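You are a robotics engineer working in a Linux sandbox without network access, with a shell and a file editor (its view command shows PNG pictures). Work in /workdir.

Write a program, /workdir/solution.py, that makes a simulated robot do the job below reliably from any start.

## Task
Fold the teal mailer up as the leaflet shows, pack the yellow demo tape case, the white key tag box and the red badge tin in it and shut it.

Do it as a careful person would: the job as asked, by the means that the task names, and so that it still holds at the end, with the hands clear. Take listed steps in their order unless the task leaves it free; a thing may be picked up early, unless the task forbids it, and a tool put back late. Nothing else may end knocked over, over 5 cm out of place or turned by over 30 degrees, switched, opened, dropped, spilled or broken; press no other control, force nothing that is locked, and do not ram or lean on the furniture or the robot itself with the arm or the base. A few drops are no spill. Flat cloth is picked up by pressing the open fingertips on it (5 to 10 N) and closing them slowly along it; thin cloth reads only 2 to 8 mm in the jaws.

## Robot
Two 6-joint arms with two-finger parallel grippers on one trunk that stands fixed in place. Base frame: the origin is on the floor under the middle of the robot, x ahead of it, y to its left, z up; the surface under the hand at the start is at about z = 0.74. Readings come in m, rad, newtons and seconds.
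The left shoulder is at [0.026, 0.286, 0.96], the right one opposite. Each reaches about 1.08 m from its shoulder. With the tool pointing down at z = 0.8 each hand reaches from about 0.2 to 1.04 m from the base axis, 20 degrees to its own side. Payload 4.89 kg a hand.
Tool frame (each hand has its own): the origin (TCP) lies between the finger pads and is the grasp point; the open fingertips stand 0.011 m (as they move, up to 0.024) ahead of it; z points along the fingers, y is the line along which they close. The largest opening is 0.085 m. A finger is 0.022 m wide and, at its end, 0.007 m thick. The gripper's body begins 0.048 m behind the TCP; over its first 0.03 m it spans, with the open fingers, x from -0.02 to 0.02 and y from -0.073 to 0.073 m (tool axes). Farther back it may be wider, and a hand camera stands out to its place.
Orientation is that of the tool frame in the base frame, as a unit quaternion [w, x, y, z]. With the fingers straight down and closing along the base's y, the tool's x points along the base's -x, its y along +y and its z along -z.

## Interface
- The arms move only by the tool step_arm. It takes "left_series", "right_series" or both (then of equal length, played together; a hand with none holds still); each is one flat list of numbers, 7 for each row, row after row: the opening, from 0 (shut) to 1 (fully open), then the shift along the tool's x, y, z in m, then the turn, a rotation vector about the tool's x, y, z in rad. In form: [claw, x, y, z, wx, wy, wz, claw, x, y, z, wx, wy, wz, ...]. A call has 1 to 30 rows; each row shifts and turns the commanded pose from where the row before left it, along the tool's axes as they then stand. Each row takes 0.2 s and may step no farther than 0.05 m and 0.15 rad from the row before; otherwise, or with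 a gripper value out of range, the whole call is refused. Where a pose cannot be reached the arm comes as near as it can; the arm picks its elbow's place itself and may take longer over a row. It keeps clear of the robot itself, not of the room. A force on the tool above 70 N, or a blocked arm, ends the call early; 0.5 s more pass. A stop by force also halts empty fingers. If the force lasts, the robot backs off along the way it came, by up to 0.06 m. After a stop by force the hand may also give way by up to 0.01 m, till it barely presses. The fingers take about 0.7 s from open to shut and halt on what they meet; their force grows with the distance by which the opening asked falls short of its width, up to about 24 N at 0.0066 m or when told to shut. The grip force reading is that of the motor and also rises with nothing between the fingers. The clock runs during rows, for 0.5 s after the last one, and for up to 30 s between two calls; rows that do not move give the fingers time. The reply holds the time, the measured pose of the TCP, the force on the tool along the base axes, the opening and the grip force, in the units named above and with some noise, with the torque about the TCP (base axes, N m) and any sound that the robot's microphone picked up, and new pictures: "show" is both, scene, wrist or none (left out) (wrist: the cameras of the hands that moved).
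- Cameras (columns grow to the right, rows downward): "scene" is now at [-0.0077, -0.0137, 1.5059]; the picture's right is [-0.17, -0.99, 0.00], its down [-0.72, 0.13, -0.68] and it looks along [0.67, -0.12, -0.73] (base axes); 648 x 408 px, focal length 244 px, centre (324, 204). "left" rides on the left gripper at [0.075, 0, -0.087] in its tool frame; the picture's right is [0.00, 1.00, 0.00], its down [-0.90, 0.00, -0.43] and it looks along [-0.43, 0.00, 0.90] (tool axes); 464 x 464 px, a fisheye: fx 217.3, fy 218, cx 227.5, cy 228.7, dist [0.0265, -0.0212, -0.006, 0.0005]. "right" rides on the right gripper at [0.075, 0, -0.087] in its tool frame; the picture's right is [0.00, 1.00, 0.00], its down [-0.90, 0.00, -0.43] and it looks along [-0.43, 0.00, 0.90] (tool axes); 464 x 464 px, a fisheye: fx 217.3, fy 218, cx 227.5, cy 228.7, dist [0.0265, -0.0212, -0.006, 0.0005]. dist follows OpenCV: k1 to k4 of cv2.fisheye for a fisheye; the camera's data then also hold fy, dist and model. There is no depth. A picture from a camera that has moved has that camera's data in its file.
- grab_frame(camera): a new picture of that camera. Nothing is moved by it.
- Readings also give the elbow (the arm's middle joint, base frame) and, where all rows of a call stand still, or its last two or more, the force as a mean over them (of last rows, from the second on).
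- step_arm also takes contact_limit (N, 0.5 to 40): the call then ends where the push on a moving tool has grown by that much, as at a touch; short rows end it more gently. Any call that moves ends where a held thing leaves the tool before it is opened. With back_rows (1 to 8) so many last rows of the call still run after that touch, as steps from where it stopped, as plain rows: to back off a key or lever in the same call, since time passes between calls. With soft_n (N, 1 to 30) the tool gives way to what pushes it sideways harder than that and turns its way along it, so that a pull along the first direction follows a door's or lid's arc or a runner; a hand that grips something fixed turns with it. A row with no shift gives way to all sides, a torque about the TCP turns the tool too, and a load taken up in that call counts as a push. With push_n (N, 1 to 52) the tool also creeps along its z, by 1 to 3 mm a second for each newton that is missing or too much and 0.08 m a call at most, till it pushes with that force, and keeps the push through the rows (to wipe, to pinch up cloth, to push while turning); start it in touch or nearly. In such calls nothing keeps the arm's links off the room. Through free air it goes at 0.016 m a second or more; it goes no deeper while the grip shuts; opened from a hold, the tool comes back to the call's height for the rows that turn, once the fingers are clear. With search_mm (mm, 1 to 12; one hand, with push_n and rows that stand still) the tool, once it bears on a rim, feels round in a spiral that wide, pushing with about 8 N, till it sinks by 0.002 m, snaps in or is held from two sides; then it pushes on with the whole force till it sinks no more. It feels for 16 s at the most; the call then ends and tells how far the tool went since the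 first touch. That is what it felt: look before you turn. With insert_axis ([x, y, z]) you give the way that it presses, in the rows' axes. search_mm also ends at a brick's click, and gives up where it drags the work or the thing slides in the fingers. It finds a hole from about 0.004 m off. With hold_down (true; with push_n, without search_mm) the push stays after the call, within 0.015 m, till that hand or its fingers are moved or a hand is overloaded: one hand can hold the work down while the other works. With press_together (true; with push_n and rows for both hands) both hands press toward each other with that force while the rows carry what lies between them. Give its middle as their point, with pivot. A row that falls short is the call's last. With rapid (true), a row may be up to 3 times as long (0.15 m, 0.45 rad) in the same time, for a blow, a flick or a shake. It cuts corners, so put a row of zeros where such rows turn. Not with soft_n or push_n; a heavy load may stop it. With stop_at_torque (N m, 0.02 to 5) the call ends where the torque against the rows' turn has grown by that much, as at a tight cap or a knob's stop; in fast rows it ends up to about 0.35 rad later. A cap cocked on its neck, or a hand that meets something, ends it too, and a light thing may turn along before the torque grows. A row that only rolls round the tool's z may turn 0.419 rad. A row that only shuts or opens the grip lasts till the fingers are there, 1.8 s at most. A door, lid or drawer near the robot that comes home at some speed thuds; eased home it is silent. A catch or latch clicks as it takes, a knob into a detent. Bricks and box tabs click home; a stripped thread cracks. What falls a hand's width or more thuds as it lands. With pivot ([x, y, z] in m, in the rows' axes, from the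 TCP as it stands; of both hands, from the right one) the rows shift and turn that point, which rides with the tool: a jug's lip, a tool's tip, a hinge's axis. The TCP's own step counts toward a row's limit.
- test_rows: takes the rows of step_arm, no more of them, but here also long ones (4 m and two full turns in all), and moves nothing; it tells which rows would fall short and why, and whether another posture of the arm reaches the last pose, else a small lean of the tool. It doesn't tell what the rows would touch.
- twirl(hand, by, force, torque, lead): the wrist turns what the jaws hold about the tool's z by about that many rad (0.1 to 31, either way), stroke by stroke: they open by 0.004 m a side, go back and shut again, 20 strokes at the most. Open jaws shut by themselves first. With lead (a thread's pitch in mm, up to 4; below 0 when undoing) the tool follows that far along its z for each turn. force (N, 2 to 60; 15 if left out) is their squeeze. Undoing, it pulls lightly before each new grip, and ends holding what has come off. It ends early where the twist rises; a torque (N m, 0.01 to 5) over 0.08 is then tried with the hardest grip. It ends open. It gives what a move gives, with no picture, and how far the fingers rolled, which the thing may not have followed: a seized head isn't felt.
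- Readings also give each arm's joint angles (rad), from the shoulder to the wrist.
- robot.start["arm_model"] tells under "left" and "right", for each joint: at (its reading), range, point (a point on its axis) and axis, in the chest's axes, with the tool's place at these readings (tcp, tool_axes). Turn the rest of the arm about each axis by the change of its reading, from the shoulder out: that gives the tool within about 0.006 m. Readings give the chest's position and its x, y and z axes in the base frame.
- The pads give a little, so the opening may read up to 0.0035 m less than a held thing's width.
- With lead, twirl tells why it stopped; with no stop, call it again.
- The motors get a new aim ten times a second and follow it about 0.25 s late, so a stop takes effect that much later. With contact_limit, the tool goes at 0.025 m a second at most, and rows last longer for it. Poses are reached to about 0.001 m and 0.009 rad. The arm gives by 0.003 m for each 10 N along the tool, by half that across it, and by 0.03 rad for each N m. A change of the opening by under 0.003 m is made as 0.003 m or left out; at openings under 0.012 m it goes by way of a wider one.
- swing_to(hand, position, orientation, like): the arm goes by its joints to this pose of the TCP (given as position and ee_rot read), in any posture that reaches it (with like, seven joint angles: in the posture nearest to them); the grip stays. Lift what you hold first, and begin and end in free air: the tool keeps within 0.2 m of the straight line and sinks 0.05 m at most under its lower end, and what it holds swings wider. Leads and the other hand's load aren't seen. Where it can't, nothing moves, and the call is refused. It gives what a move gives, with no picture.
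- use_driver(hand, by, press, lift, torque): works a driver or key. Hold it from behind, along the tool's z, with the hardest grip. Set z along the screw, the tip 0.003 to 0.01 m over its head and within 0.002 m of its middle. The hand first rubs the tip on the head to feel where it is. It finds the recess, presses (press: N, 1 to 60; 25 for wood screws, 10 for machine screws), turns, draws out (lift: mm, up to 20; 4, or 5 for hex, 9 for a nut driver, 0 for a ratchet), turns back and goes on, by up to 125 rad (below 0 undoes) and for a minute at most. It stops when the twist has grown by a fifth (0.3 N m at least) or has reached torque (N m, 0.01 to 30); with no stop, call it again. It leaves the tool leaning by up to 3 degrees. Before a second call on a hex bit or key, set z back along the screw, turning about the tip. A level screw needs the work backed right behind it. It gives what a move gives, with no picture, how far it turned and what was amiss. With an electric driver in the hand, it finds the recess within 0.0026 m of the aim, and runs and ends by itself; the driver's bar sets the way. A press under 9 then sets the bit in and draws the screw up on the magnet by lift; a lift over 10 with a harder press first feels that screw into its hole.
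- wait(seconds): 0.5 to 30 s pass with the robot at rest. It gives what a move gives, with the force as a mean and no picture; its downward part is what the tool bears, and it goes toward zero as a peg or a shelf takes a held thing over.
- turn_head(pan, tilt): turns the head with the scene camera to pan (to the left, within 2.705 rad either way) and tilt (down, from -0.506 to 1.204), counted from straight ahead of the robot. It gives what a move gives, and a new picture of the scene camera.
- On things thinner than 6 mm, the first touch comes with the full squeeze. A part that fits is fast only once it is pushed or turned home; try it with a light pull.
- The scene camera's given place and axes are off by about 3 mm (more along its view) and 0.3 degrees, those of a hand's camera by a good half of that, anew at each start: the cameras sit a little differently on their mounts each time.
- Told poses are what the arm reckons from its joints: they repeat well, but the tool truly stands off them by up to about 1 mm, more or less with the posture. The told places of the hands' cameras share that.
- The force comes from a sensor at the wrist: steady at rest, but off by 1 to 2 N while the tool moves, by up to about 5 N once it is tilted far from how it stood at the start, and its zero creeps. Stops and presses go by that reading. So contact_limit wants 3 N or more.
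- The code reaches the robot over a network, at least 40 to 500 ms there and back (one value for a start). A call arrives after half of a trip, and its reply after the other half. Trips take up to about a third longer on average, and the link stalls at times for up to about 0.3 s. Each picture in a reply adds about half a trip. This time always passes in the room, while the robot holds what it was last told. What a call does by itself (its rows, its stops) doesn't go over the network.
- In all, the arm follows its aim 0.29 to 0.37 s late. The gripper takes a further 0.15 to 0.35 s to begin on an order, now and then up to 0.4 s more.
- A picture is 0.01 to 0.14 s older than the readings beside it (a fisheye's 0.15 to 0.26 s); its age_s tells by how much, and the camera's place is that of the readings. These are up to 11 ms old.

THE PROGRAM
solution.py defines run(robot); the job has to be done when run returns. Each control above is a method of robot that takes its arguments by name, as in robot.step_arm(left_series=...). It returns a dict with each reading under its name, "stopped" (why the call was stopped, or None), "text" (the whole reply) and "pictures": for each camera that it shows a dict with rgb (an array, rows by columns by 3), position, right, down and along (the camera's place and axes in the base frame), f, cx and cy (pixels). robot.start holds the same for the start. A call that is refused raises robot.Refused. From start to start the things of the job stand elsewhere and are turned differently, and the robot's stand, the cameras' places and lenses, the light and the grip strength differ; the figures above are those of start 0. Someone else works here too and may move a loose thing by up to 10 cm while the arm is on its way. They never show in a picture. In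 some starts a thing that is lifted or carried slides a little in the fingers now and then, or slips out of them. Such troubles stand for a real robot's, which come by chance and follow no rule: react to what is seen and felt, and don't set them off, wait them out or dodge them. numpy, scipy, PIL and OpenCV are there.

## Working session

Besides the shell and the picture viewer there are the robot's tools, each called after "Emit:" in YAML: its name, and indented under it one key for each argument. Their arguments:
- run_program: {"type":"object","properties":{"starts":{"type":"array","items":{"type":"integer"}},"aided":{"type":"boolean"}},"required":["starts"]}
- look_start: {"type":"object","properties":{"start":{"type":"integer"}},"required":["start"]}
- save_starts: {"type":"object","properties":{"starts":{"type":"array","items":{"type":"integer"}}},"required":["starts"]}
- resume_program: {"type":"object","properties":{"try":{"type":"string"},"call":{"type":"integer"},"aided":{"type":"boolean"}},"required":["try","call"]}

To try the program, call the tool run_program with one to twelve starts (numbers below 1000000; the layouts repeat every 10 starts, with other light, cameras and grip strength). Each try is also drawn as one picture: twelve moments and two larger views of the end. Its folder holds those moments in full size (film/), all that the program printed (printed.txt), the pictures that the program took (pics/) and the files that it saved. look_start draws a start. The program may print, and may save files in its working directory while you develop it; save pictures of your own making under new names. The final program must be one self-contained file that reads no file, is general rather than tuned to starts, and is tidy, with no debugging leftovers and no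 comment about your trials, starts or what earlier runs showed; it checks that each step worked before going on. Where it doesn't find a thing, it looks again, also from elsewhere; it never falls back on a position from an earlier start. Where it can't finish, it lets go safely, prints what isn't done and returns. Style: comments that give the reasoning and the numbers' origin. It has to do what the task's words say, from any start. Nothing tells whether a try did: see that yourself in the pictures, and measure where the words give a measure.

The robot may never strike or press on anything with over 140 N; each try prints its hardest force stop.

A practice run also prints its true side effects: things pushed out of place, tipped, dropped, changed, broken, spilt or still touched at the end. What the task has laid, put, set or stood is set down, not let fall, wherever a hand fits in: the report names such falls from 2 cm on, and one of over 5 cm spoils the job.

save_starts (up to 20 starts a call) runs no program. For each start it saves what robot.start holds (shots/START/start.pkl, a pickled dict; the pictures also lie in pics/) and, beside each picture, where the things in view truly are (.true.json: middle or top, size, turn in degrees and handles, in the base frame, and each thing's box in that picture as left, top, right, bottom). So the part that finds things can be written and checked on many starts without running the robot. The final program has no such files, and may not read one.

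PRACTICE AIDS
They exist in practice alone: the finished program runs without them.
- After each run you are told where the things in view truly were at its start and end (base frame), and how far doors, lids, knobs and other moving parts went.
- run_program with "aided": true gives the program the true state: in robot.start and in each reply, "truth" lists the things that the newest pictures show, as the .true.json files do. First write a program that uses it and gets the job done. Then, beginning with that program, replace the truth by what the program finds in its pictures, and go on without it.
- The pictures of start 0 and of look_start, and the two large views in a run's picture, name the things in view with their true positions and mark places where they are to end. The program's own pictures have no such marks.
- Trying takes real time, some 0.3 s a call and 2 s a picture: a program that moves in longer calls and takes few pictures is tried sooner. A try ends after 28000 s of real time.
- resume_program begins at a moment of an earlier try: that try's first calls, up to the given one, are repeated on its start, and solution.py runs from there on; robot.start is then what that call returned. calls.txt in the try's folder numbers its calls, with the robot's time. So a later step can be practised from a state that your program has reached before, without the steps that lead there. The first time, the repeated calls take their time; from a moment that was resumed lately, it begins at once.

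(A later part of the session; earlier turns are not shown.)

```bash
cd /workdir && ls
```

```text
__pycache__
bak
dry.py
geo.py
kin.py
lib.py
pics
runs
shots
solution.py
src
start0
steps.py
t1.py
t2.py
t3.py
t4.py
t5.py
tools
```

```bash
cd /workdir && cat src/a_model.py
```

```text
"""Fold the teal mailer, pack the three things in it and shut it.

Lengths are in mm and angles in degrees. The mailer's frame has its origin on the table under the middle of
the base panel, u to the right, v toward the lid (away from the robot) and w up.

The plan follows the leaflet. A flat panel cannot be pinched off the table, so the blank is first drawn to the
table's near edge, where a finger gets under it. Folded card springs back, so each crease is overbent and held
for a while. The mailer weighs next to nothing: one hand holds it while the other folds.
"""
import itertools
import re
from dataclasses import dataclass

import cv2
import numpy as np
from scipy.spatial.transform import Rotation


class Trouble(Exception):
    """A step did not work out as it should."""


# ---------------------------------------------------------------------------------------------------- geometry

def vec(*values):
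    return np.array(values, float)


def cos(angle):
    return np.cos(np.radians(angle))


def sin(angle):
    return np.sin(np.radians(angle))


def unit(v):
    return np.asarray(v, float) / np.linalg.norm(v)


def turn(angle, axis=(0, 0, 1)):
    return Rotation.from_rotvec(unit(axis) * np.radians(angle)).as_matrix()


def blend(first, second, share):
    """The orientation that lies this share of the way from the first to the second."""
    way = Rotation.from_matrix(first.T @ second).as_rotvec()
    return first @ Rotation.from_rotvec(way * np.clip(share, 0, 1)).as_matrix()


def wrap(angle, low, span=360):
    return (angle - low) % span + low


def densely(corners, spacing):
    """Points along a closed outline, which a fisheye shows as curved."""
    corners = np.asarray(corners, float)
    return np.vstack([np.linspace(a, b, int(np.linalg.norm(b - a) / spacing) + 1, endpoint=False)
                      for a, b in zip(corners, np.roll(corners, -1, 0))])


class Frame:
    """A level frame: its origin in the base frame and its turn about the vertical."""

    def __init__(self, x, y, z, yaw):
        self.origin, self.yaw, self.axes = vec(x, y, z), yaw, turn(yaw)

    def to_base(self, points):
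        return self.origin + np.asarray(points, float) @ self.axes.T

    def from_base(self, points):
        return (np.asarray(points, float) - self.origin) @ self.axes

    def moved(self, u, v, w=0, yaw=0):
        return Frame(*self.to_base((u, v, w)), self.yaw + yaw)


# The blank, measured in pictures of it lying flat; the card's thickness is what the jaws read on it.
CARD = 2.8
HALF_U, HALF_V = 93.3, 59.0     # the creases round the base
LID_HINGE, LID_DEPTH = 72.7, 114.7
WALL_U = 89.8                   # middle of a finished side wall: outer wall, ears and inner wall
CASE, KEY_BOX, TIN, BOARD = (109, 69, 17), (74, 40, 17), (54, 54, 18), (140, 260, 9)
SIDES = {'left': -1, 'right': 1}
ENDS = {'front': -1, 'back': 1}


def blank_panels():
    """name: (parent, a point on its crease, the way from the crease into the panel, outline)"""
    def box(u0, u1, v0, v1):
        return [(u0, v0), (u1, v0), (u1, v1), (u0, v1)]

    ear = [(90.5, 62.5), (142, 62.5), (146, 66), (146, 111.5), (121, 126), (90.5, 127)]
    wing = [(82, 134), (92, 135), (105, 141), (120, 152), (133, 166), (144, 182), (144, 215), (82, 238)]
    flap = [(77.5, 245), (77.5, 293), (72.5, 305), (60.5, 310)]
    panels = {
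        'base': (None, None, None, box(-HALF_U, HALF_U, -HALF_V, HALF_V)),
        'front wall': ('base', (0, -HALF_V), (0, -1), box(-90.5, 90.5, -HALF_V, -130)),
        'back wall': ('base', (0, HALF_V), (0, 1), box(-90.5, 90.5, HALF_V, 130.3)),
        'lid': ('back wall', (0, 130.3), (0, 1), box(-82, 82, 130.3, 245)),
        'flap': ('lid', (0, 245), (0, 1), flap + [(-u, v) for u, v in flap[::-1]]),
    }
    for side, s in SIDES.items():
        for name, parent, crease, outline in (
                ('front ear', 'front wall', 90.5, [(u, -v) for u, v in ear]),
                ('back ear', 'back wall', 90.5, ear),
                ('wing', 'lid', 82, wing),
                ('outer wall', 'base', HALF_U, box(HALF_U, 164.3, -60.5, 60.5)),
                ('wall top', f'{side} outer wall', 164.3, box(164.3, 171.3, -55.5, 55.5)),
                ('inner wall', f'{side} wall top', 171.3, box(171.3, 242, -54.5, 54.5))):
            panels[f'{side} {name}'] = (parent, (s * crease, 0), (s, 0), [(s * u, v) for u, v in outline])
    return panels


PANELS = blank_panels()
OUTLINES = {name: densely([(u, v, 0) for u, v in panel[3]], 25) for name, panel in PANELS.items()}


def mailer_faces(folds):
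    """Each panel's outline and normal in the mailer's frame, with the creases at these angles."""
    placed = {'base': (np.eye(3), vec(0, 0, CARD / 2))}
    for name, (parent, point, way, _) in PANELS.items():
        if parent:
            bend, point = turn(folds.get(name, 0), (way[1], -way[0], 0)), vec(*point, 0)
            axes, shift = placed[parent]
            placed[name] = axes @ bend, shift + axes @ (point - bend @ point)
    return [(OUTLINES[name] @ axes.T + shift, axes[:, 2]) for name, (axes, shift) in placed.items()]


@dataclass
class Lying:
    """How a thing lies: the frame under its middle, and its extent along that frame's axes."""
    frame: Frame
    size: tuple

    def covers(self, point, margin=0):
        return bool(np.all(np.abs(self.frame.from_base(point)[:2]) < vec(*self.size[:2]) / 2 + margin))

    def corners(self):
        signs = np.array(list(itertools.product((-0.5, 0.5), (-0.5, 0.5), (0, 1))))
        return self.frame.to_base(signs * self.size)
```

```bash
cd /workdir && cat src/b_vision.py
```

```text
# ------------------------------------------------------------------------------------------------------ seeing

class View:
    """A picture with its camera."""

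    def __init__(self, picture):
        self.lens = picture
        self.place = 1000 * vec(*picture['position'])
        self.axes = np.array([picture['right'], picture['down'], picture['along']], float)
        self.rgb = cv2.GaussianBlur(np.asarray(picture['rgb'], np.float32), (0, 0), 0.7)
        r, g, b = cv2.split(self.rgb)
        # In any light the card's green exceeds its red by 25 levels or more, with blue close to green; on wood,
        # mat and robot it does so by 5 at most. The map runs from +1 (card) to -1 (something else).
        self.teal = np.clip((g - r - 0.5 * np.abs(b - g - 4) - 14) / 10, -1, 1)
        # The black hands and the fisheye's rim hide what is behind them, and so count neither way.
        hidden = (self.rgb.max(2) < 85) & (self.teal < 0) & (np.abs(r - b) < 18)
        self.known = 1 - cv2.dilate(hidden.astype(np.float32), np.ones((3, 3)))
        self.teal *= self.known

    def project(self, points):
        x, y, z = np.moveaxis((points - self.place) @ self.axes.T, -1, 0)
        radius = np.maximum(np.hypot(x, y), 1e-6)
        off_axis = np.arctan2(radius, z)
        if self.lens.get('model') == 'fisheye':
            within = np.minimum(off_axis, 1.2)     # the polynomial holds only inside the picture
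            bent = off_axis * (1 + sum(k * within ** (2 * i + 2) for i, k in enumerate(self.lens['dist'])))
        else:
            bent = np.tan(np.minimum(off_axis, 1.45))
        return np.stack([self.lens['cx'] + self.lens['f'] * bent * x / radius,
                         self.lens['cy'] + self.lens.get('fy', self.lens['f']) * bent * y / radius], -1)

    def plan(self, image, frame, reach, grain):
        """The image as seen from straight above on the frame's level: rows along v, columns along u."""
        u, v = np.meshgrid(*(np.arange(-round(r / grain), round(r / grain) + 1) * grain for r in reach))
        pixels = self.project(frame.to_base(np.stack([u, v, 0 * u], -1))).astype(np.float32)
        return cv2.remap(image, pixels, None, cv2.INTER_LINEAR)

    def mailer_cover(self, frame, faces):
        """The pixels that the mailer would cover."""
        cover = np.zeros(self.teal.shape, np.uint8)
        eye = frame.from_base(self.place)
        for outline, normal in faces:
            near_face = outline + normal * np.sign(normal @ (eye - outline[0])) * CARD / 2
            cv2.fillPoly(cover, [np.int32(16 * self.project(frame.to_base(near_face)))], 1, shift=4)
        return cover

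    def solid_cover(self, points):
        """The pixels that a convex body would cover."""
        hull = cv2.convexHull(np.int32(16 * self.project(points)))
        return cv2.fillConvexPoly(np.zeros(self.teal.shape, np.uint8), hull, 1, shift=4)


def total(image, cover):
    return cv2.mean(image, cover)[0] * cv2.countNonZero(cover)


def climb(score, start, steps, halvings=5):
    """The nearest maximum of score, by trying a step along each axis and halving the steps."""
    best, height, steps = vec(*start), score(vec(*start)), vec(*steps)
    for _ in range(halvings):
        for _ in range(20):
            before = height
            for step in np.vstack([np.diag(steps), -np.diag(steps)]):
                if step.any() and (there := score(best + step)) > height:
                    best, height = best + step, there
            if height == before:
                break
        steps /= 2
    return best, height


def peak(scores, frame, grain):
    """The highest score of a plan and the frame at its place."""
    _, height, _, (column, row) = cv2.minMaxLoc(scores)
    rows, columns = scores.shape
    return height, frame.moved((column - columns // 2) * grain, (row - rows // 2) * grain)


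def search_blank(views, level):
    """Roughly where the flat blank lies, anywhere in reach and at any turn."""
    grain, middle = 6, Frame(750, 0, level, 0)
    seen = sum(view.plan(view.teal, middle, (480, 750), grain) for view in views)
    found = []
    for yaw in range(-180, 180, 4):
        shape = np.zeros((111, 111), np.float32)
        for outline, _ in mailer_faces({}):
            cv2.fillPoly(shape, [np.int32(np.round((outline @ turn(yaw).T)[:, :2] / grain + 55))], 1)
        height, frame = peak(cv2.filter2D(seen, -1, shape, borderType=cv2.BORDER_CONSTANT), middle, grain)
        found.append((height, frame.moved(0, 0, yaw=yaw)))
    return max(found, key=lambda f: f[0])[1]


def mailer_score(views, frame, folds):
    faces = mailer_faces(folds)
    return sum(total(view.teal, view.mailer_cover(frame, faces)) for view in views)


def mailer_match(views, frame, folds):
    """How much of the card in view, on and close round the mailer's outline, agrees with it: 0 to 1."""
    faces, both, either = mailer_faces(folds), 0, 200    # a few pixels prove nothing
    for view in views:
        cover = view.mailer_cover(frame, faces)
        teal = (view.teal > 0) & (cv2.dilate(cover, np.ones((25, 25))) > 0)
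        cover = (cover > 0) & (view.known > 0)
        both, either = both + np.sum(teal & cover), either + np.sum(teal | cover)
    return both / either


def fit_mailer(views, frame, folds, loose=(), lift=False):
    """Shifts and turns the mailer, and bends its loose creases, till its outline covers the card best.

    With lift, the height is fitted too; it follows from the blank's known size."""
    def apply(x):
        return frame.moved(*x[:4]), {**folds, **dict(zip(loose, x[4:]))}

    start = [0, 0, 0, 0] + [folds.get(name, 0) for name in loose]
    best, _ = climb(lambda x: mailer_score(views, *apply(x)), start, [8, 8, 8 * lift, 3] + [8] * len(loose))
    return apply(best)


def crease_angle(views, frame, folds, name, angles):
    """Which of these angles of one crease the pictures bear out best."""
    return max(angles, key=lambda angle: mailer_score(views, frame, {**folds, name: angle}))


def find_table_edge(view, level):
    """A frame on the table's near edge with v pointing onto the table, or None.

    The camera has to be over the table, so that the top is seen straight against the darker floor."""
    grain, found = 1.5, []
    light = np.log(view.rgb[..., 1] + 10)
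    usable = cv2.erode(np.float32(view.teal < 0), np.ones((7, 7)))
    for yaw in np.arange(-98, -81.9, 0.5):
        middle = Frame(view.place[0] - 150, view.place[1], level, yaw)
        plan, valid = (view.plan(image, middle, (330, 160), grain) for image in (light, usable))
        # Each column has one vote at most: the top is lighter than the floor by 30 % or more.
        beyond, before = np.roll(plan, -2, 0), np.roll(plan, 2, 0)
        is_top = beyond > np.percentile(plan, 90) - 0.3
        step = np.clip((beyond - before) / 0.3, 0, 1) * is_top * (valid > 0.99)
        votes = cv2.GaussianBlur(step[3:-3].sum(1, keepdims=True), (1, 0), 0, sigmaY=1.5) * grain
        found.append(peak(votes, middle, grain))
    length, frame = max(found, key=lambda f: f[0])
    return frame if length > 150 else None


def patch(image, width, height, du=0, dv=0):
    """The mean of a plan over a rectangle that stands off from each pixel by (du, dv); all in pixels."""
    mean = cv2.blur(image, (int(width) | 1, int(height) | 1))
    return np.roll(mean, (-round(dv), -round(du)), (0, 1))


def rims(plan, size, grain, band):
    """The plan's means just inside and just outside a rectangle centred on each pixel.

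    The sides come in the order -u, -v, +u, +v."""
    a, b, band = size[0] / grain, size[1] / grain, band / grain
    inside, outside = [], []
    for sign in (-1, 1):
        for means, off in ((inside, -band), (outside, band)):
            means.append(patch(plan, band, 0.8 * b, du=sign * (a / 2 + off)))
            means.append(patch(plan, 0.8 * a, band, dv=sign * (b / 2 + off)))
    return np.array(inside), np.array(outside)


def find_board(view, near):
    """The order board under the frame `near`: a grey mat that is bluer than the table round it. Or None.

    Things may hide its far end, so only its near two thirds are matched."""
    grain, part, found = 2, (BOARD[0], 170), []
    r, g, b = cv2.split(view.rgb)
    grey = np.where(view.teal < 0, np.clip((b - r) / (b + r + 20), -0.1, 0.05), -0.1)
    for yaw in range(-12, 13, 2):
        middle = near.moved(0, -40, BOARD[2], yaw)
        inside, outside = rims(view.plan(grey, middle, (170, 220), grain), part, grain, 7)
        steps = np.clip(inside - outside, 0, 0.1)[:3]
        found.append(peak(np.cbrt(steps.prod(0))[50:-50, 45:-45], middle, grain))
    height, frame = max(found, key=lambda f: f[0])
    return Lying(frame.moved(0, (BOARD[1] - part[1]) / 2, -BOARD[2]), BOARD) if height > 0.015 else None


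class Coloured:
    """A thing that is found by its colour.

    poses maps each extent that it can lie with to the points that span its coloured part, and to those of a
    face that glare may bleach, if there is one. fill is the share of that part that labels leave coloured."""

    def __init__(self, name, colour, poses, fill):
        self.name, self.colour, self.poses, self.fill = name, colour, poses, fill

    def covers(self, view, lying):
        return [view.solid_cover(lying.frame.to_base(points)) for points in self.poses[lying.size]]

    def fit(self, views, lying, yaws=(0,)):
        gains = [np.where(self.colour(view), 1, -0.3 * view.known).astype(np.float32) for view in views]

        def score(x):
            moved = Lying(lying.frame.moved(x[0], x[1], 0, x[2]), lying.size)
            return sum(weight * total(gain, cover) for view, gain in zip(views, gains)
                       for weight, cover in zip((1, -0.7), self.covers(view, moved)))

        x, height = max((climb(score, (0, 0, yaw), (8, 8, 8)) for yaw in yaws), key=lambda f: f[1])
        return height, Lying(lying.frame.moved(x[0], x[1], 0, x[2]), lying.size)

    def certainty(self, view, lying):
        """1 where the outline is filled with the colour, and none of it lies just outside."""
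        mask, (body, *bleached) = self.colour(view), self.covers(view, lying)
        rim = np.ones((max(5, int(np.sqrt(body.sum()) / 2)),) * 2)
        sure = (body > sum(bleached)) & (view.known > 0)
        within = np.sum(mask * cv2.dilate(body, np.ones((3, 3)))) / (np.sum(mask * cv2.dilate(body, rim)) + 20)
        return min(within, np.sum(mask & sure) / (self.fill * sure.sum() + 20))

    def search(self, views, area, reach):
        grain, level = 3, area.moved(0, 0, 20)
        seen = sum(view.plan(np.float32(self.colour(view)), level, reach, grain) for view in views)
        rough = peak(cv2.GaussianBlur(seen, (0, 0), 20 / grain), area, grain)[1]
        _, lying = max((self.fit(views, Lying(rough, size), range(-90, 90, 30)) for size in self.poses),
                       key=lambda f: f[0])
        return max(self.certainty(view, lying) for view in views), lying

    def refine(self, views, lying):
        """The last view decides; the others settle what cannot be seen in it."""
        _, lying = self.fit(views, lying)
        return self.certainty(views[-1], lying), lying


def yellow(view):
    """Haze pales the case, but leaves its green 35 levels further above its blue than the table's."""
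    r, g, b = cv2.split(view.rgb)
    wood = (g > np.percentile(g, 70)) & (r > b + 5)
    return (g - b > (np.median((g - b)[wood]) if wood.any() else 20) + 20) & (g - b > 0.8 * (r - g)) & (r > g - 25)


def red(view):
    """The tin's lid scores 75 or more by this measure; the floor, the reddest wood, scores 30."""
    r, g, b = cv2.split(view.rgb)
    return r - g - 1.5 * np.abs(g - b) > 45


def case_poses():
    def face(a, b, height):
        return densely([(-a / 2, -b / 2, height), (a / 2, -b / 2, height), (a / 2, b / 2, height),
                        (-a / 2, b / 2, height)], 30)

    length, height, thickness = CASE
    standing = length, thickness, height
    return {standing: (np.vstack([face(length, thickness, 0), face(*standing)]), face(*standing)),
            CASE: (np.vstack([face(length, height, 0), face(*CASE)]),)}


def tin_poses():
    """Only the tin's lid, the upper half of it, is red."""
    width, height = TIN[1:]
    ring = [(width / 2 * cos(a), width / 2 * sin(a)) for a in range(0, 360, 15)]
    return {TIN: (np.array([(x, y, z) for x, y in ring for z in (height / 2, height)]),),
            (width, height, width): (np.array([(x, y, z + width / 2) for x, z in ring for y in (-4, 4)]),)}


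class White:
    """The key box. White is hard to tell from a bright table, so it is found by the look of its top."""
    name = 'white key tag box'

    @staticmethod
    def scores(plan, size, grain):
        """How much a rectangle round each pixel looks like that top: 1 for a clear case.

        It has a step on every side, within them an even, colourless and bright margin, and dark lettering."""
        inside, outside = rims(plan, size, grain, 2.5)
        white = inside.mean(0)
        steps = np.sqrt(np.clip(np.linalg.norm(inside - outside, axis=-1) / 45, 0, 1)).mean(0)
        uneven = np.linalg.norm(inside - white, axis=-1).mean(0) / 45
        tinted = np.clip(white.max(-1) - white.min(-1) - 18, 0, None) / 30
        dull = np.clip(outside[..., 2].mean(0) + 12 - white[..., 2], 0, None) / 30
        lettering = np.clip((white - patch(plan, 36 / grain, 6 / grain))[..., 1] / 15, 0, 1)
        return steps - uneven - tinted - dull + 0.2 * lettering

    def scan(self, view, lying, reach, grain, yaws):
        found, size, cut = [], lying.size, int(45 / grain)
        for yaw in yaws:
            top = lying.frame.moved(0, 0, size[2], yaw)
            scores = self.scores(view.plan(view.rgb, top, (reach + 45, reach + 45), grain), size, grain)
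            score, frame = peak(scores[cut:-cut, cut:-cut], top, grain)
            found.append((score, Lying(frame.moved(0, 0, -size[2]), size)))
        return max(found, key=lambda f: f[0])

    def search(self, views, area, reach):
        on_side = KEY_BOX[0], KEY_BOX[2], KEY_BOX[1]
        found = []
        for view, (size, doubt) in itertools.product(views, ((KEY_BOX, 0), (on_side, 0.15))):
            rough = self.scan(view, Lying(area, size), max(reach), 2.5, range(-90, 90, 7))[1]
            score, lying = self.refine([view], rough)
            found.append((score - doubt, lying))
        return max(found, key=lambda f: f[0])

    def refine(self, views, lying):
        return self.scan(views[-1], lying, 10, 0.5, range(-7, 8))


THINGS = (Coloured('yellow demo tape case', yellow, case_poses(), fill=0.4), White(),
          Coloured('red badge tin', red, tin_poses(), fill=0.75))
```

```bash
cd /workdir && cat lib.py
```

```text
import numpy as np, pickle, os, re
from scipy.spatial.transform import Rotation as Rot
np.set_printoptions(precision=1,suppress=True,linewidth=200)
A=np.array
import builtins
def print(*a):
    with open('log.txt','a') as f: builtins.print(*a,file=f)
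def cs(a): return np.cos(np.radians(a))
def sn(a): return np.sin(np.radians(a))
def R_of(q): return Rot.from_quat([q[1],q[2],q[3],q[0]]).as_matrix()
def q_of(R):
    q=Rot.from_matrix(R).as_quat(); return [float(q[3]),float(q[0]),float(q[1]),float(q[2])]
def rot(ax,a): return Rot.from_euler(ax,a,degrees=True).as_matrix()
def unit(v): v=A(v,float); return v/np.linalg.norm(v)
def tipz(g):
    """fingertip ahead of TCP (mm) at opening g (0..1)"""
    y=-5.7+42.7*g
    return 11+np.sqrt(57.5**2-y*y)-44
def ori(cam=-90,lean=0,to=0):
    """fingers down, camera on the side of azimuth cam (deg from +u), body leaned by lean toward azimuth to"""
    x=A([np.cos(np.radians(cam)),np.sin(np.radians(cam)),0]);z=A([0,0,-1.])
    R=np.stack([x,np.cross(z,x),z],1)
    ax=A([-np.sin(np.radians(to)),np.cos(np.radians(to)),0])
    return Rot.from_rotvec(ax*np.radians(lean)).as_matrix()@R
SHORT={'teal mailer ':'','right ':'R','left ':'L','front ':'F','back ':'B','outer wall':'out','inner wall':'in','wall top':'top','lid wing':'wing','tuck flap':'flap'}
class Rig:
    def __init__(s,robot):
        s.r=robot; s.last=robot.start; s.cmd={}; s.g={}; s.T={}; s.n=0; s.carry=False; s.held={}
        for h in ('left','right'):
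            s.sync(h); s.g[h]=min(1,max(0,s.last[h+'_finger_gap']/0.085))
            if s.g[h]<0.02: s.g[h]=0
        s.fake='Fake' in str(robot); s.O=np.zeros(3); s.B=np.eye(3)
        s.take(robot.start)
    def ang(s,n): return s.T.get('teal mailer '+n,{}).get('now',90) if not s.fake else 90
    def take(s,r):
        for t in r.get('truth',[]) or []: s.T[t['name']]=t
    def sync(s,h):
        s.cmd[h]=(A(s.last[h+'_position']),R_of(s.last[h+'_ee_rot']))
    def frame(s,c,yaw):
        s.O=A([c[0],c[1],0.74]); s.B=rot('z',yaw)
    def frame_truth(s):
        t=s.T['teal mailer']; 
        ax=s.T.get('teal mailer front wall')
        s.frame(t['centre'],t['yaw'])
    def W(s,p,R,g):
        """tip (mm, box frame) -> TCP pose in base"""
        Rw=s.B@R
        return s.O+s.B@A(p,float)/1000-Rw[:,2]*tipz(g)/1000,Rw
    def tip(s,h,cmd=False):
        p,R=s.cmd[h] if cmd else (A(s.last[h+'_position']),R_of(s.last[h+'_ee_rot']))
        return s.B.T@((p-s.O)*1000+R[:,2]*tipz(s.g[h]))
    def Rb(s,h): return s.B.T@s.cmd[h][1]
    def F(s,h): return s.B.T@A(s.last[h+'_contact_force'])
    def rows(s,h,wps,step,turn):
        p0,R0=s.cmd[h]; g0=s.g[h]; out=[]
        for wp in wps:
            p,R=wp[0],wp[1]; g=wp[2] if len(wp)>2 else g0
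            p,R=s.W(p,R,g)
            rv=Rot.from_matrix(R0.T@R).as_rotvec()
            n=int(max(1,np.ceil(np.linalg.norm(p-p0)/(step/1000)-1e-6),np.ceil(np.linalg.norm(rv)/turn)))
            for i in range(1,n+1):
                out.append((p0+(p-p0)*i/n,R0@Rot.from_rotvec(rv*i/n).as_matrix(),g))
            p0,R0,g0=p,R,g
        return out
    def lead(s,h,wp):
        p0,R0=s.cmd[h]; p,R,g=wp; rv=Rot.from_matrix(R0.T@R).as_rotvec()
        n=int(max(1,np.ceil(np.linalg.norm(p-p0)/0.04),np.ceil(np.linalg.norm(rv)/0.14)))
        return [(p0+(p-p0)*i/n,R0@Rot.from_rotvec(rv*i/n).as_matrix(),g) for i in range(1,n+1)]
    def series(s,h,poses):
        p0,R0=s.cmd[h]; out=[]
        for p,R,g in poses:
            out+=[g,*(R0.T@(p-p0)),*Rot.from_matrix(R0.T@R).as_rotvec()]
            p0,R0=p,R
        return [float(x) for x in out]
    def go(s,left=None,right=None,step=45,turn=0.14,still=0,quiet=False,**kw):
        for h,w in (('left',left),('right',right)):
            if w and s.held.get(h): s.release(h)
        P={h:s.rows(h,w,step,turn) for h,w in (('left',left),('right',right)) if w}
        n=max(len(v) for v in P.values())+still
        for h in P: P[h]+=[P[h][-1]]*(n-len(P[h]))
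        i=-30
        while i+30<n:
            i+=30
            a={h+'_series':s.series(h,P[h][i:i+30]) for h in P}
            s.last=s.r.step_arm(**a,**kw); s.take(s.last); s.n+=1
            if s.last['stopped'] and 'left the tool' in s.last['text'] and not s.carry:
                k=int(re.search(r'in row (\d+)',s.last['text']).group(1))
                for h in P: s.sync(h)
                near=min(range(i,min(n,i+k)),key=lambda j:sum(np.linalg.norm(P[h][j][0]-s.cmd[h][0]) for h in P))
                lead={h:s.lead(h,P[h][near]) for h in P}; m=max(len(v) for v in lead.values())
                for h in P: P[h]=lead[h]+[lead[h][-1]]*(m-len(lead[h]))+P[h][near+1:]
                n=len(P[h]); i=-30; continue
            for h in P:
                p,R,g=P[h][i:i+30][-1]; s.cmd[h]=(p,R); s.g[h]=g
            short='short' in s.last['text'] or 'reach' in s.last['text']
            if s.last['stopped'] or short or 'push_n' in kw:
                for h in P: s.sync(h)
            if s.last['stopped'] or short: break
        for h in P:
            off=np.linalg.norm(s.tip(h)-s.tip(h,1))
            if off>2.5 and np.linalg.norm(s.F(h))<5: print('   drift',h,s.tip(h)-s.tip(h,1))
        if not quiet:
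            print('#%d'%s.n,' | '.join('%s %s F %s'%(h[0],s.tip(h),s.F(h))+(' gap %.1f'%(s.last[h+'_finger_gap']*1000) if s.last[h+'_finger_gap']>0.0005 else '') for h in P),s.extra())
        if short: raise RuntimeError(s.extra())
        return s.last
    def extra(s):
        return ' ; '.join(l for l in s.last['text'].split('\n') if not l.startswith(('left_','right_','clock','chest','head pan','left joints allow','right joints allow')))[:150]
    def look(s,cams=('scene',),tag='',only=None):
        seen={}
        for c in cams:
            r=s.r.grab_frame(camera=c); s.take(r); s.n+=1
            for t in r.get('truth',[]) or []: seen[t['name']]=t
        o=[]
        for n,t in sorted(seen.items()):
            if 'now' in t:
                for k,v in SHORT.items(): n=n.replace(k,v)
                if (only is None and abs(t['now'])>0.5) or (only and n in only): o.append('%s %.0f'%(n,t['now']))
        m=seen.get('teal mailer')
        if m: o.append('box %s yaw %s tilt %s'%(s.B.T@(A(m['centre'])-s.O)*1000,m['yaw'],m['tilt']))
        print('   #%d'%s.n,tag,', '.join(o))
        assert not (m and m['centre'][2]<0.7)
        return r
    def hold(s,h,n=10):
        s.last=s.r.step_arm(**{h+'_series':[s.g[h],0,0,0,0,0,0]*6},push_n=n,hold_down=True,insert_axis=[float(x) for x in s.cmd[h][1].T@A([0,0,-1.])]); s.n+=1; s.sync(h)
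        print('#%d hold'%s.n,h,s.tip(h),s.F(h),s.extra()); s.held[h]=True
    def release(s,h):
        s.held[h]=False
        for _ in range(5):
            up=s.cmd[h][1].T@A([0,0,0.011 if s.last[h+'_finger_gap']<0.001 else min(0.006,max(0.001,s.F(h)[2]/6000))]); z=s.tip(h)[2]
            s.last=s.r.step_arm(**{h+'_series':[s.g[h],*map(float,up),0,0,0]*2+[s.g[h],0,0,0,0,0,0]}); s.n+=1; s.sync(h)
            if not s.last['stopped'] and s.F(h)[2]<4: break
        print('#%d release'%s.n,h,s.tip(h),s.F(h),s.extra())
    def push(s,h,d,n,limit=12,k=3.0):
        """move along d until the push reaches n newtons"""
        d=unit(d); went=0
        for _ in range(12):
            f=-s.F(h)@d
            if f>n-1 or went>=limit or s.fake: break
            x=min(3.5,max(1.0,(n-f)/k)); went+=x
            s.go(**{h:[(s.tip(h,1)+d*x,s.Rb(h))]},still=2,quiet=True)
        print('#%d push'%s.n,h,'went %.1f'%went,s.tip(h),s.F(h))
    def press(s,h,p,R,g=0,n=18,above=16):
        s.go(**{h:[((p[0],p[1],above),R,g)]},quiet=True)
        s.go(**{h:[((p[0],p[1],0),R,g)]},step=2,contact_limit=4,quiet=True)
        s.hold(h,n)
def aim(body,cam):
    """tool with its body along `body` from the tip, camera as near as can be to side `cam`"""
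    z=-unit(body); x=A(cam,float); x=unit(x-z*(x@z))
    return np.stack([x,np.cross(z,x),z],1)
def slerp(R0,R1,t): return R0@Rot.from_rotvec(Rot.from_matrix(R0.T@R1).as_rotvec()*np.clip(t,0,1)).as_matrix()
def against(P,n,R,g=0):
    """tip position at which the fingertips' end touches, at P, a face with outward normal n"""
    n=unit(n); hy=42.6*g+7.5
    c=R[:,0]*11*np.clip(4*(R[:,0]@n),-1,1)+R[:,1]*hy*np.clip(4*(R[:,1]@n),-1,1)
    p=A(P,float)+c
    return p+n*(11*abs(R[:,0]@n)+hy*abs(R[:,1]@n)-c@n)
```

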